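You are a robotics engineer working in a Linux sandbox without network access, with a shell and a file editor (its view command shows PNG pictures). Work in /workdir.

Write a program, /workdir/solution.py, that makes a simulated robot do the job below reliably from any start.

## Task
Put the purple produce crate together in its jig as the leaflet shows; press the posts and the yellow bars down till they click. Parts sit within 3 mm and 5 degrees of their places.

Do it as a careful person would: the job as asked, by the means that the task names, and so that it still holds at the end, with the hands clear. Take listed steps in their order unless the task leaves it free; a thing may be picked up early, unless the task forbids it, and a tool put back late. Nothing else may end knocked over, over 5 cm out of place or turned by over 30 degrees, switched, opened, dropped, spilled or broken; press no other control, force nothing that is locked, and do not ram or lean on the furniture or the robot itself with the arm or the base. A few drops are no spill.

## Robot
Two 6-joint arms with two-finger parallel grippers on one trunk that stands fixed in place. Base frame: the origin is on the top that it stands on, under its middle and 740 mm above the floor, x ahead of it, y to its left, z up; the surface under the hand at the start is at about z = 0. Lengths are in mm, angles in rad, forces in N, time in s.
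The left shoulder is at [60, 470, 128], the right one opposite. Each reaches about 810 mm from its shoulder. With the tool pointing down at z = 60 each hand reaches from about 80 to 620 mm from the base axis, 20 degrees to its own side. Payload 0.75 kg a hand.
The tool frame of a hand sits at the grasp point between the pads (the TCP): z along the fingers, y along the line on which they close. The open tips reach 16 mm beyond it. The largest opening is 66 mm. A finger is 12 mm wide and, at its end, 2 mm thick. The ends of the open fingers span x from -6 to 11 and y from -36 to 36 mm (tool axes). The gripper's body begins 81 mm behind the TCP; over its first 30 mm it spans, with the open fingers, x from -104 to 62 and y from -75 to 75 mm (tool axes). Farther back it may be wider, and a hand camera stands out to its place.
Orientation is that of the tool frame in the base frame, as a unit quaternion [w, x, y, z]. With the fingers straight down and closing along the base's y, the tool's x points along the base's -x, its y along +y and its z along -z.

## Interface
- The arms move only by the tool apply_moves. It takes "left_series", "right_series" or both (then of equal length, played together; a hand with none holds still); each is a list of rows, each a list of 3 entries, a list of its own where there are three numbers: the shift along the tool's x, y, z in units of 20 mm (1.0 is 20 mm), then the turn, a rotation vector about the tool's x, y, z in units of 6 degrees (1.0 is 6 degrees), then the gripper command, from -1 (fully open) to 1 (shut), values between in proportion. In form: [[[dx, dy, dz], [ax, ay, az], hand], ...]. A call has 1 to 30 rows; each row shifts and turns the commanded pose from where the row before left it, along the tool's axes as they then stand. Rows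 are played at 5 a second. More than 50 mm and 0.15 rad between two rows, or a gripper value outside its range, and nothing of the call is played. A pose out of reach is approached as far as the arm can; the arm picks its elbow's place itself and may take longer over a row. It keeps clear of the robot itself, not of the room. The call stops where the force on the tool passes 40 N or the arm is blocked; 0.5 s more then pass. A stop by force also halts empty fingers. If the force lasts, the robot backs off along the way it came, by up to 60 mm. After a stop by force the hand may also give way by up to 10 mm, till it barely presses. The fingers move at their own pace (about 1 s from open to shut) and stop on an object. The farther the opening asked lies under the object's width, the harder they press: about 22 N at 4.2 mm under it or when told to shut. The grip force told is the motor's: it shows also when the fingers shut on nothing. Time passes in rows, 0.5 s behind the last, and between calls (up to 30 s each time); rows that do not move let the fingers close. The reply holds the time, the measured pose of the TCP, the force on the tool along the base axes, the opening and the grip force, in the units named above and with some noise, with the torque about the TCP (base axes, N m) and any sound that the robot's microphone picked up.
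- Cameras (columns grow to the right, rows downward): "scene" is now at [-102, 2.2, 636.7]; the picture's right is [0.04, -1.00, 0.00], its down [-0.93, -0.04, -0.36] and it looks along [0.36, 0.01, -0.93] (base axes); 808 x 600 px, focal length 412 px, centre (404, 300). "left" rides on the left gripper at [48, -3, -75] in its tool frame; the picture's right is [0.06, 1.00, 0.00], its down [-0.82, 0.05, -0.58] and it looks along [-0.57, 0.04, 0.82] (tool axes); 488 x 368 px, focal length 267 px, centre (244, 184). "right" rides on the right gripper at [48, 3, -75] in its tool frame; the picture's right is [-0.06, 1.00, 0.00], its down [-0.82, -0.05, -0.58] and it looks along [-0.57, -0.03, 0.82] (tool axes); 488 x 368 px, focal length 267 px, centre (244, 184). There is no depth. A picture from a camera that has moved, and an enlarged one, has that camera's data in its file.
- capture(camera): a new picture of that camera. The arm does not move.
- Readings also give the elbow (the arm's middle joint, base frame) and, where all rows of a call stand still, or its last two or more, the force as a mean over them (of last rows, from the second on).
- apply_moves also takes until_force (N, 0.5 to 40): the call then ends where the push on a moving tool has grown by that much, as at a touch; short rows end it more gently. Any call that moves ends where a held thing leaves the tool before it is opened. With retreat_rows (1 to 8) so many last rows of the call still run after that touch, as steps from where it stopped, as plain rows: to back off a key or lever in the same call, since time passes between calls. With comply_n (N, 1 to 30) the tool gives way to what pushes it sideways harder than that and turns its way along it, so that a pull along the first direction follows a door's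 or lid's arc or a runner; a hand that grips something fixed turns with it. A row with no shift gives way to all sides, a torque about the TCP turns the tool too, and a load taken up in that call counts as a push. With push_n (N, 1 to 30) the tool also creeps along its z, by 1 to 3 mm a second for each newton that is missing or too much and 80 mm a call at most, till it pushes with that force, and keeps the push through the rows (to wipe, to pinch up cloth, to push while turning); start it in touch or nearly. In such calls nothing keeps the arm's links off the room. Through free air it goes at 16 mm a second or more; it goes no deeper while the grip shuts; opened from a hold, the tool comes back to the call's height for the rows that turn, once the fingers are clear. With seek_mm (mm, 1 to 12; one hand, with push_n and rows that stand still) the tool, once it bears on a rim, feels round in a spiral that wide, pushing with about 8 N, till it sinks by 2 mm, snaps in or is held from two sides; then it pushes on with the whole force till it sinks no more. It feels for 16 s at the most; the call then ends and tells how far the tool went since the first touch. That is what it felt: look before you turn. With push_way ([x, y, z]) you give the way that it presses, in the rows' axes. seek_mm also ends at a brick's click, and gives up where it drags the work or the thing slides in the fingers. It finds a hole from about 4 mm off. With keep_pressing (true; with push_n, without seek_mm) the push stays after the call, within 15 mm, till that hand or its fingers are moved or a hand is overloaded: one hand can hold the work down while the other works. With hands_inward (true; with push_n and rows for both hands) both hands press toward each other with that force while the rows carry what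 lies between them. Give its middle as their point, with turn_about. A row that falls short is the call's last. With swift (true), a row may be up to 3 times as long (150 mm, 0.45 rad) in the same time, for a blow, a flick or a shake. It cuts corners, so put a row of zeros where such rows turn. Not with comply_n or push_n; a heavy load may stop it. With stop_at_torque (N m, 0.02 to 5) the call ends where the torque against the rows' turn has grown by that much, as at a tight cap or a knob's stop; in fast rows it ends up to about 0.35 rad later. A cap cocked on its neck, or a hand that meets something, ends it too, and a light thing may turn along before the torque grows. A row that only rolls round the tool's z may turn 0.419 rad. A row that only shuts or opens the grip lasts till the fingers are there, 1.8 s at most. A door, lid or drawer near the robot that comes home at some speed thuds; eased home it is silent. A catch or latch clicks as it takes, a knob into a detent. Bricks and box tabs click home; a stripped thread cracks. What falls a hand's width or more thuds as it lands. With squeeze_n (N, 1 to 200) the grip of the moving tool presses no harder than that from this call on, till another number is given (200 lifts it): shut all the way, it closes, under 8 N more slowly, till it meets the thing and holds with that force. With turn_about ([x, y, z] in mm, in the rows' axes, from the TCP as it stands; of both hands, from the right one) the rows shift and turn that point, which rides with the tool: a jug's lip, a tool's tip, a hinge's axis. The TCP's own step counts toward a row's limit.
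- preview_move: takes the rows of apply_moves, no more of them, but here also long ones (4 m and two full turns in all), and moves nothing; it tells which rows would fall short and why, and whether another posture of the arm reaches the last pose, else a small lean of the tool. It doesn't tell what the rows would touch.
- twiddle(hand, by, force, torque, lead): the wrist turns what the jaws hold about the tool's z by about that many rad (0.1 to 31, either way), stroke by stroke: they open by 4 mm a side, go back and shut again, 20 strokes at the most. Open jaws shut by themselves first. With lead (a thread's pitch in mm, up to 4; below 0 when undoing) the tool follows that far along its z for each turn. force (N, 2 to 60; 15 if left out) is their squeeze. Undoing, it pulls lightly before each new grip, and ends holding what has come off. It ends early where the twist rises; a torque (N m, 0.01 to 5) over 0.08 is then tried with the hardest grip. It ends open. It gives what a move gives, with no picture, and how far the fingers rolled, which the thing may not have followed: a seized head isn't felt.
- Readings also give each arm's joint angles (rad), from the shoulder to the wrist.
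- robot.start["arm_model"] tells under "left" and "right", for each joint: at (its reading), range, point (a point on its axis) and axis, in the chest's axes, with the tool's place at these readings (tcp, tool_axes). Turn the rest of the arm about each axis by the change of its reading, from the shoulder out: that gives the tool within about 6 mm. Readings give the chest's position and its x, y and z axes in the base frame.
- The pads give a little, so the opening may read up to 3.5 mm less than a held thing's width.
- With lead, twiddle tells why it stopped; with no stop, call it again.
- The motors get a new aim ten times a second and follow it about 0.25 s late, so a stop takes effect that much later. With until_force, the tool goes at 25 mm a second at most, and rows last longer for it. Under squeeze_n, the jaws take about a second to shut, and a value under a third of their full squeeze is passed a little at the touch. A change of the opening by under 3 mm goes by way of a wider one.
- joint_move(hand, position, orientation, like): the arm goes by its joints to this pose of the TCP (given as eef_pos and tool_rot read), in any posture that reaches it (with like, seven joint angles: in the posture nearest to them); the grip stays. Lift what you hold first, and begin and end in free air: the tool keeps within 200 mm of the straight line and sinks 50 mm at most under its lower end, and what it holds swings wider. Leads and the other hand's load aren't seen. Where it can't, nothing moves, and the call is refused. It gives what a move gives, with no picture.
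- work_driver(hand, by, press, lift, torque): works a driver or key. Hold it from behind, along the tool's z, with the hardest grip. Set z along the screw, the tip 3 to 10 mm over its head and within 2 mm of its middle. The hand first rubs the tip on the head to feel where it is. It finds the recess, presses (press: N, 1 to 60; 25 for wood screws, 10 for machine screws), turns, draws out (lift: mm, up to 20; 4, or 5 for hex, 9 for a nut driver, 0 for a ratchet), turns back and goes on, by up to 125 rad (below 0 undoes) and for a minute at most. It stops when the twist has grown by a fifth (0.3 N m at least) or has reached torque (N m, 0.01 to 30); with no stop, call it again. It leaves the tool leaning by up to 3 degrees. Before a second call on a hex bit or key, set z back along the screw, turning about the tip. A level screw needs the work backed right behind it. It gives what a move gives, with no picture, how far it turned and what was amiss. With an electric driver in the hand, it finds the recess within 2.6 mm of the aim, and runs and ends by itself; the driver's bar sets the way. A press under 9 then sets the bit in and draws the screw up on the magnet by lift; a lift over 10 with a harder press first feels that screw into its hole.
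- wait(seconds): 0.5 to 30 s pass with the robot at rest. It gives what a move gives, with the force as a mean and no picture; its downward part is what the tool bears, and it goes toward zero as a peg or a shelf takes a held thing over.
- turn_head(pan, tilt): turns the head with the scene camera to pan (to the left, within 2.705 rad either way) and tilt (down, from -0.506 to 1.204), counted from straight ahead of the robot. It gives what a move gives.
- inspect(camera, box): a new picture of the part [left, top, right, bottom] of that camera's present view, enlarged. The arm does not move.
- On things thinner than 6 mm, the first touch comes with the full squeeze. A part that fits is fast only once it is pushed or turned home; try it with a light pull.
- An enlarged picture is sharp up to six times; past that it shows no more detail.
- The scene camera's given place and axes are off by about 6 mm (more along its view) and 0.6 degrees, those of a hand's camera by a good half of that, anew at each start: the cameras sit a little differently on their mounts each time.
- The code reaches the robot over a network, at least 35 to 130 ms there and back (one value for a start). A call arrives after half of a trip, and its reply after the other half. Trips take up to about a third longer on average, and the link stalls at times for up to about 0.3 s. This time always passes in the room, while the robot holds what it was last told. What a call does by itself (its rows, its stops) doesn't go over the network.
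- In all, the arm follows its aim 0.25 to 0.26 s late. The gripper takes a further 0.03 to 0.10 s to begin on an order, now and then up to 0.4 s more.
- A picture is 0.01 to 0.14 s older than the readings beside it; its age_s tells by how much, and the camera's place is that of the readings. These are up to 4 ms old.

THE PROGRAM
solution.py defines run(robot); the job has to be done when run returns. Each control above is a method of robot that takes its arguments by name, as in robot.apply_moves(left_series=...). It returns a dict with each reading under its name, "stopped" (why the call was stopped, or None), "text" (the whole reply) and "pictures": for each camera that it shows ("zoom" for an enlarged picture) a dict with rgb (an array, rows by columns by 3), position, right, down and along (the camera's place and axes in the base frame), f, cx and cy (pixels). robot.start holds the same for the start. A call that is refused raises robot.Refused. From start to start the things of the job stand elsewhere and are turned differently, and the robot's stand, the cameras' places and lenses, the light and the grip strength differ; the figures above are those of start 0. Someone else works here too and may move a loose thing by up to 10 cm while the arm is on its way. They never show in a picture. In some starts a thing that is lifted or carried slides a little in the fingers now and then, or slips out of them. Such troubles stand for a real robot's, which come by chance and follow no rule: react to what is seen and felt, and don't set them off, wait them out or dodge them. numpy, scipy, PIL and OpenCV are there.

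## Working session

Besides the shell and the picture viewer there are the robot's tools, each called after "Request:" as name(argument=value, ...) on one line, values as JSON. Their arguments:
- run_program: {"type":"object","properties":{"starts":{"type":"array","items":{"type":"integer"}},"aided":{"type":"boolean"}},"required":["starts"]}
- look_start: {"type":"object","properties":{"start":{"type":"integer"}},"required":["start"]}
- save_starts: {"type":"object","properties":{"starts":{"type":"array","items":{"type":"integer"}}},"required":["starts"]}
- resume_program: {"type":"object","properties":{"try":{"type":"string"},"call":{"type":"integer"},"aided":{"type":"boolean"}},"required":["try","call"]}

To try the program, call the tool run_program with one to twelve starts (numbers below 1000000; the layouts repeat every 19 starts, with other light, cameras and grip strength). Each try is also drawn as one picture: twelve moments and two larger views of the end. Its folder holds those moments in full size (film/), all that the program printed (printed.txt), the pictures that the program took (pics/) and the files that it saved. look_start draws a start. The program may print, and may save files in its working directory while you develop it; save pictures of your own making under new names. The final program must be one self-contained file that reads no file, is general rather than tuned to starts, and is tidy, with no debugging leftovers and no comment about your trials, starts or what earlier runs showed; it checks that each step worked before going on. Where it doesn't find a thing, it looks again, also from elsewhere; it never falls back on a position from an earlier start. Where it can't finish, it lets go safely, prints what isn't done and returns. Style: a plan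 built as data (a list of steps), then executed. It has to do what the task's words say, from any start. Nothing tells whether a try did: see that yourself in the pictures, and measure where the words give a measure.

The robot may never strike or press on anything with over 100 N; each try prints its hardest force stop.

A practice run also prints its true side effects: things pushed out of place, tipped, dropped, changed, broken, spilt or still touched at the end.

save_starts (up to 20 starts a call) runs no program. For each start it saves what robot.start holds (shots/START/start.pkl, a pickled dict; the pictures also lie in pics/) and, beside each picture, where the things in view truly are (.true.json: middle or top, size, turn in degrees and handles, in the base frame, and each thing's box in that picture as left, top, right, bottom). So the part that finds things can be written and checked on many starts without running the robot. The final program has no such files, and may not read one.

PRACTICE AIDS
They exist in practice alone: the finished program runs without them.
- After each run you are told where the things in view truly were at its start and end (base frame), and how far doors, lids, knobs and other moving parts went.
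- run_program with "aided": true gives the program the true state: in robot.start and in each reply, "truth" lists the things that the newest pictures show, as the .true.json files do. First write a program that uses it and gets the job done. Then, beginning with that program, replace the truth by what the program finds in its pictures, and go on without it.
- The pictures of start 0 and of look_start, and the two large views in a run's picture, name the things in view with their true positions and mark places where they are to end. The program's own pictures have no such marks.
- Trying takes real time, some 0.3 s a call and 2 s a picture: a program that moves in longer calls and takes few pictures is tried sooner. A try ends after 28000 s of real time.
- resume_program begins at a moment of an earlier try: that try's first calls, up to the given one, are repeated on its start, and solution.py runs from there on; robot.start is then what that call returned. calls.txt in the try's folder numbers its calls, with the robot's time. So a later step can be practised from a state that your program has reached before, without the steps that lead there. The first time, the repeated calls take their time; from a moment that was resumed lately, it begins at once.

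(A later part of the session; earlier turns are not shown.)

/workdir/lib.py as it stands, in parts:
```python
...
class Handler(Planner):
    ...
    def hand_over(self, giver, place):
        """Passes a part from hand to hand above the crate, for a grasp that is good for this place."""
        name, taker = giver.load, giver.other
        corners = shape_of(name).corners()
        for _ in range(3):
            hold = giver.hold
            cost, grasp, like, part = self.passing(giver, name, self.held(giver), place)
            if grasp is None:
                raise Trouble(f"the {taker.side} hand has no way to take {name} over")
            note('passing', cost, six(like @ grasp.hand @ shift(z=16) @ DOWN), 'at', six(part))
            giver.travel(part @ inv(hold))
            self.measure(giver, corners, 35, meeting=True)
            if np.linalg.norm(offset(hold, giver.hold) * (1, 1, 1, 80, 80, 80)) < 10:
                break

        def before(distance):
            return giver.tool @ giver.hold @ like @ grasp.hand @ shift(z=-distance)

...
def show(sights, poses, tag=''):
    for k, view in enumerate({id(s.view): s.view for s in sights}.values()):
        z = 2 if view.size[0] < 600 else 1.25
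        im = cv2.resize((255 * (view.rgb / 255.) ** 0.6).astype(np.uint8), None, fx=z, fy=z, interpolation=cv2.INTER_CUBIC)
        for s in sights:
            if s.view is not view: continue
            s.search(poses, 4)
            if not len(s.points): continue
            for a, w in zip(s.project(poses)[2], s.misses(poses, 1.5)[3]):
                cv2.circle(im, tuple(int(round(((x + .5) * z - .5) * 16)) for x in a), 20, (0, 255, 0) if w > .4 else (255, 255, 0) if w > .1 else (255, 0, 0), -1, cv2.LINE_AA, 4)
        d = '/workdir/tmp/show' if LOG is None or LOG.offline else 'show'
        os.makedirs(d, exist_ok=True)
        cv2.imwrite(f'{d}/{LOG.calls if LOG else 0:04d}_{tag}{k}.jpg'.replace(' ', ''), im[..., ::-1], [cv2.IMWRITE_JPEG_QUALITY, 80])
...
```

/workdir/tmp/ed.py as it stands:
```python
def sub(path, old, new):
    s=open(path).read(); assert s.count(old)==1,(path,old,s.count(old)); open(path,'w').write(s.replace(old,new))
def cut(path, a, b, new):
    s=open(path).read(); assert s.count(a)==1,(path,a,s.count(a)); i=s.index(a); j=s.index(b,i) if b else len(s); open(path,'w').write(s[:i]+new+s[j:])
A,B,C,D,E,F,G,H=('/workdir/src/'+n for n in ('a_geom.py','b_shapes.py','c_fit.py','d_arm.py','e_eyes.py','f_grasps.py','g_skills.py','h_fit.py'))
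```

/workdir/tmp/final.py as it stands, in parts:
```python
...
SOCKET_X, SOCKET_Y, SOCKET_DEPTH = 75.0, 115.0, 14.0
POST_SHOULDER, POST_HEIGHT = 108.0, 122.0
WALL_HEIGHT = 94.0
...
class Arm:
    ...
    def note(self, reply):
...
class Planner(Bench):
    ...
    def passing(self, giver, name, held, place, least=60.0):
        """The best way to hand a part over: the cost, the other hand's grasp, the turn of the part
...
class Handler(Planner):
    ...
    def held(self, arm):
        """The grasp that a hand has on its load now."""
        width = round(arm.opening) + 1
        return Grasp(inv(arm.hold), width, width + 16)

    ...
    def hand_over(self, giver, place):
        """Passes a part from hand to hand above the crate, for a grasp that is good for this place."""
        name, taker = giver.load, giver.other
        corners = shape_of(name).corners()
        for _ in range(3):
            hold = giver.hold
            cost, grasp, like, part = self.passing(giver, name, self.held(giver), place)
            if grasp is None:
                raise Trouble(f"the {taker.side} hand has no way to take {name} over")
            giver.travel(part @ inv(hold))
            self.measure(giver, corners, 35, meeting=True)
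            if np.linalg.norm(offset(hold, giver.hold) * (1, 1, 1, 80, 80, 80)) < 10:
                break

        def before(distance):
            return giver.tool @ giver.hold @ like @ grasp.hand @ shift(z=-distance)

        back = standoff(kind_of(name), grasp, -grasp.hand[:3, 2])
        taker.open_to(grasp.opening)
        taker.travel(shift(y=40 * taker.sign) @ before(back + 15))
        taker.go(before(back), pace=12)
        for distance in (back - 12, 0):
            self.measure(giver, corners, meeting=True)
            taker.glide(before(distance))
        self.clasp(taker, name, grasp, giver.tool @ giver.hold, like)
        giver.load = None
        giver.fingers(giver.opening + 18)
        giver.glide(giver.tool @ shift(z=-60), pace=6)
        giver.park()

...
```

```bash
cd /workdir; python3 - <<'E'
import sys; sys.path.insert(0,'/workdir/tmp')
from ed import *
sub(B,"POST_SHOULDER, POST_HEIGHT = 108.0, 122.0","POST_SHOULDER = 108.0")
sub(G,'''            cost, grasp, like, part = self.passing(giver, name, self.held(giver), place)''','''            _, grasp, like, part = self.passing(giver, name, self.held(giver), place)''')
sub(G,"note('passing', cost, six","note('passing', _, six")
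E
cp -r src tmp/src_v7; for f in src/[a-h]_*.py; do awk -v f=${f:4:1} 'length>120 && !/# DEV/ && !/^ *(note|show|checkpoint|laglog)\(/ {print f FNR":"$0}' $f; done
```

```text
b58:        """The faces of the box round it all, in small pieces: their middles (from the box's own) and their normals times their areas."""
b130:                     edge((12, s * mouth, top), (12, s * 12, top)), edge((12, s * mouth, top), (6, s * mouth, top), NONE, Z)]
b144:            edges += outline(np.array((end * (half - 9), 2 * s, WALL_HEIGHT)), np.array((end * half, 2 * s, WALL_HEIGHT)), Z, s * Y)
b147:                for way, run, far in ((X, 7.5 * Z, 2.75), (-X, 7.5 * Z, 2.75), (Z, 0.7 * X, 10.35), (-Z, 0.7 * X, 10.35)):
b157:    edges = box_outline(*plate) + [edge(a, b, NONE, -inward - 0.25 * Z, Z) for a, b, inward in sides(0, 0, 89, 14, BAR_THICKNESS)]
b173:        for low, high, wide, thick in ((6, 16, 7, 6), (-6, 6, 10, 10), (-18, -6, 14, 14), (-28, -18, 17, 17), (-40, -28, 19, 22), (-81, -40, 26, 32)):
b191:SHAPES = {"post": post_shape(), "long wall": wall_shape(108.5, 10), "short wall": wall_shape(68.5, 6), "bar": bar_shape()}
b194:GROUND = Shape(boxes=[((-95, -135, -24), (95, 135, 0)), ((-101, -141, -24), (101, 141, -8)), ((-109, -149, -24), (109, 149, -20)),
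b197:                 edge((0, -210, 0), (0, -210, 300)), edge((0, 210, 0), (0, 210, 300))], [((0, -210, 0), (120, 210, 300))])
c120:        pull = np.column_stack([self.across, -np.sum(self.across * local[:, :2], 1) / depth[:, 0]]) * self.view.f / depth
c233:        points, ways, shares = sight.points[thin], sight.ways[thin], sight.runs[thin] @ fair_shares(sight.runs[thin].sum(0))
c234:        camera, body = (trials @ (inv(poses[name]) @ poses[n]) if n in (name, *riders) else poses[n] for n in (sight.camera, sight.body))
c340:        depths = np.array([entry(carry(inv(place), camera[:3, 3]), ways @ place[:3, :3], shape.boxes, 1.5) for shape, place, _ in things])
c342:        self.depth, alike = (cv2.resize(np.float32(values).reshape(pixels.shape[:2]), view.size, interpolation=cv2.INTER_NEAREST)
c358:        points = self.view.on_level(self.camera, chance.choice(pixels, 8 * count), chance.triangular(0, 10, 140, (8 * count, 1)))
c389:    flat = Rotation.from_euler("xz", np.column_stack([chance.integers(0, 2, len(seeds)) * np.pi / 2, chance.uniform(0, np.pi, len(seeds))]))
c390:    trials = moves(np.vstack([np.hstack([seeds, turns.as_rotvec()]) for turns in (flat, Rotation.random(len(seeds), random_state=0))]))
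c393:        steps = chance.normal(size=(count, 50, 6)) * size * np.r_[[1] * 3, [DEG] * 3] * chance.uniform(0.2, 1, (count, 50, 1))
d38:        masses = (((points[1] + points[2]) / 2, 0.8, 1), ((points[2] + points[4]) / 2, 0.9, 2), (carry(tool, (-10, 0, -120)), 1.0, 5))
d39:        return np.array([sum(kg * np.cross(Z, at - points[j]) @ axes[j] for at, kg, last in masses if last >= j) / 100 for j in range(6)])
d124:        return np.column_stack([offset(here, self.model(self.angles, self.errors + 1e-5 * e)) / 1e-5 for e in np.eye(18)])
d140:        bare = inv(nudge(np.eye(4), self.errors[12:])) @ goal @ inv(self.local) @ inv(nudge(np.eye(4), self.errors[6:12]))
d154:        angles[5] = offset(self.chain.forward(angles)[0], goal)[5] * np.sign(self.chain.axes[5] @ self.chain.tool[:3, 2])
d180:        self.trim[(way > 0).astype(int), np.arange(6)] += share * np.abs(way) * np.clip(target - self.angles, -0.012, 0.012)
d216:        if self.adrift or np.any(lag < self.lag(self.angles, -1) - 0.012) or np.any(lag > self.lag(self.angles, 1) + 0.012):
d308:            stopped = self.play(back + [self.chain.forward(aim - share * lead)[0] for share in (1.2, 0.6, 0.25, 0.08, 0, 0)])
e55:        cover = [(shape_of(other), other) for other in [*KIT, "floor", "block", "stand"] if other != name and other in self.poses]
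e57:            cover += [((fingers_shape if side == camera else hand_shape)(arm.opening), side), (FOREARM, side + " forearm")]
e86:        poses, sights = dict(self.state(), leaflet=nearest @ shift(70) @ lean), [self.sight(self.view("scene"), "scene", "leaflet")]
e140:            ties += [(None, arm.side, arm.tool, np.linalg.inv(arm.uncertainty())), (arm.side, arm.side + " camera", arm.mount, RIGID)]
e158:        doubts = {name: covariance[6 * i:6 * i + 6, 6 * i:6 * i + 6] for i, name in enumerate(free) if name in self.arms}
e183:                fits.append(fit({**poses, name: start}, [name], sights, [(None, name, start, spread(2, 2))], (8, 5, 3))[0])
e192:        poses = fit(self.state(), names, sights, [(None, name, self.poses[name], ties) for name in names], (10, 6, 4, 3))[0]
e202:            if min(match.values()) > 0.6 and all(np.linalg.norm(offset(self.poses[n], poses[n])[:3]) < 3 for n in names):
e208:        patches.sort(key=lambda p: abs(p[:, 1].mean() - known.get(holder, shift(y=-280 if holder == "block" else 280))[1, 3]))
e209:        inner = {"post": lattice((-9, 9), (-9, 9), (35, 70, 105)), "long wall": lattice(np.linspace(-104, 104, 7), [0], (40, 70, 92)),
e220:                beyond = [carry(KIT[name][2], (end * (shape_of(name).boxes[0, 1, 0] + 6), 0, 90)) for name in names for end in (1, -1)]
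e222:                shares += 0.1 * coloured(whole, camera, trials, lattice((-50, 0, 50), (-78, -44, 0, 44, 78), [30]), "wood")
e231:            if np.mean(list(match.values())) > 0.5 and not any(self.overlaps(name, poses[name], self.placed) for name in names):
e242:        start = hunt([whole], poses, holder, around(start, (0, 7 if holder == "block" else 14, 1), (1, 7, 1), (5, 6 * DEG, DEG)), 4, 1)[0]
e245:        poses = fit(poses, [holder, *names], sights, ties + [(holder, n, places[n], spread(0.2, 0.2)) for n in names], (8, 5))[0]
e247:        poses = fit(poses, [holder, *names], sights, ties + [(holder, n, places[n], slack) for n in names], (6, 4, 3))[0]
e250:                trials = around(poses[holder] @ KIT[name][2] @ shift(z=11), (0, 24, 1.5), (1, 7.5, 1.5), (3, 9 * DEG, 1.5 * DEG))
e268:                                        around(self.poses[name], (0, 20, 1), (1, 6, 1), (5, 3 * DEG, 0.5 * DEG)), 5, 1)[0]
e289:        core = carry(place, lattice(np.linspace(low[0], high[0], 9)[1:-1], (-1.5, 1.5), np.linspace(low[2], high[2], 9)[1:-1]))
e290:        solids = [(GROUND, self.poses["floor"])] + [(shape_of(other), self.poses[other]) for other in others if other != name]
e295:        things = [(shape_of(name), poses[name], colour_of(name)) for name in [*KIT, "floor", "block", "stand"] if name in poses]
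e296:        things += [((fingers_shape if side == camera else hand_shape)(arm.opening), arm.tool, "black") for side, arm in self.arms.items()]
e308:        flat = turn(*np.cross(up, Z) / np.sinc(np.arccos(min(up[2], 1)) / np.pi)) @ pose(axes=rough[:3, :3]) @ shift(*-shape.middle())
e317:        """Tries these poses of a part against close pictures of all three cameras.  Returns the best match and its pose."""
e328:            found = fit({**poses, name: start}, [name], sights, [(None, name, start, spread(8, 8))], (16, 12, 8, 5, 3))[0]
e346:        starts = [outline @ pose(-shape.middle()) @ flip for outline in fit_outline(clues, shape) for flip in flips(name)]
e349:            near = [np.linalg.norm(carry(start, shape.middle()) - carry(starts[0], shape.middle())) < 60 for start in starts]
e350:            best = max(best, self.fit_stray(name, [start for start, close in zip(starts, near) if close]), key=lambda result: result[0])
e372:                best = max(best, self.find_stray(name, [*clues, self.clue(arm.side, colour_of(name))]), key=lambda result: result[0])
f22:        ways = [(along, 2.5 + abs(tilt) / 15 if kind == "bar" else WALL_HEIGHT - 25 * np.cos(tilt * DEG), tilt, (along / 25) ** 2)
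f24:    found = [Grasp(shift(along, 0, height) @ turn(y=tilt * DEG) @ DOWN @ shift(z=-16), WIDTH[kind], WIDTH[kind] + 19, cost + (tilt / 30) ** 2)
f27:        found += [Grasp(shift(z=11) @ grasp.hand, grasp.width, grasp.width + 9, grasp.cost + 8) for grasp in found if grasp.cost < 1]
f41:            found.append(Grasp(hand, width, width + 14 + 3 * (kind == "post"), cost + (lever / (25 if press else 45)) ** 2, press))
f47:        spots += [((x, 0, width / 2), s * Z, width) for x, width in ((0, 20), (30, 20), (-30, 20), (58, 12), (-58, 12)) for s in (1, -1)]
f76:    low, high, far, tilt = {"post": (35, 97, 14, 22), "bar": (-1, 9, 66, 50), "long wall": (45, 88, 85, 50), "short wall": (45, 88, 52, 50)}[kind]
f94:    """The way (part's frame) by which a hand comes to this grasp: along the part's sides, and as nearly from above as may be."""
f128:        return (max(12 - gaps.min(), 0) / 5) ** 2 + 3 * max(4 - gaps.min(), 0) + np.maximum(1 - gaps, 0).sum() + 4 * max(-ground, 0)
f202:            for grasp, like in partners(kind, held, [g for g in options(kind) if g.cost + extra < least] if extra < least else []):
f251:        holds = sorted([hold for hold in holds if lean_of(hold[1] @ DOWN) < 5 * DEG], key=lambda hold: hold[0].cost)[:12]
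f256:            if cost < 30 and self.over_floor(middle + way) == self.over_floor(middle) and GROUND.distance(carry(inv(self.poses["floor"]), points)) > -0.5:
f268:        hits = [entry(carry(inv(part), eye), (rays + edge) @ part[:3, :3], shape.boxes) for edge in (0 * X, 6 * X, -6 * X, 6 * Y, -6 * Y)]
f269:        spots = [(np.linalg.norm(aside) / 12, eye + ray * hit) for aside, ray, hit, last in zip(asides, rays, np.min(hits, 0), np.max(hits, 0)) if last < 2]
f270:        options = [(cost + lever, way, after, spot) for cost, way, after in self.roomiest(name) for lever, spot in spots]
f277:                    total += self.crowding(name, pose(share * (way + np.minimum(sunk, 0))) @ tool, 0) / 2 if total < least else 0
g85:            steps, room, farthest = lattice(range(0, 85, 4), (0, -10, 10, -20, 20, -40, 40), (0, -10, 10)), 12, FOOT_RADIUS + 16
g91:        trials = [(away @ shift(x, y) @ turn(z=yaw * DEG) @ pitch @ inv(away) @ part, abs(x) + 2 * abs(y) + 2 * abs(yaw)) for x, y, yaw in steps]
g141:        for swings, changes in (([0], [np.eye(4)]), ((30, -30, 60, -60, 90, -90), [np.eye(4)]), ([0], flips(name)[1:] + slides)):
g230:        spots = [arm.clear(pose((x, y * arm.sign, -200), tool[:3, :3]), 1) for x, y, _ in lattice(range(20, 340, 40), range(180, 520, 40), [0])]
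h33:        """Finds the part, the arm and the grasp to begin with, after dragging a hemmed-in part out a few times if that helps."""
h38:            plan = self.best_drag(names[0], cost - 4) if names[0] not in self.stocked and cost > 16 and drags < 3 else None
h55:            fitting, resting = self.fitting(arm, arm.load, self.held(arm), place), self.resting(arm, arm.load, self.held(arm))
h86:            """The wall with one lower corner so deep in its groove and so far back from its end, and the other end raised."""
h125:        ties += [("floor", n, place, spread(2, 2) if n == name else spread(0.3, 0.2)) for n, place in self.placed.items()]
```

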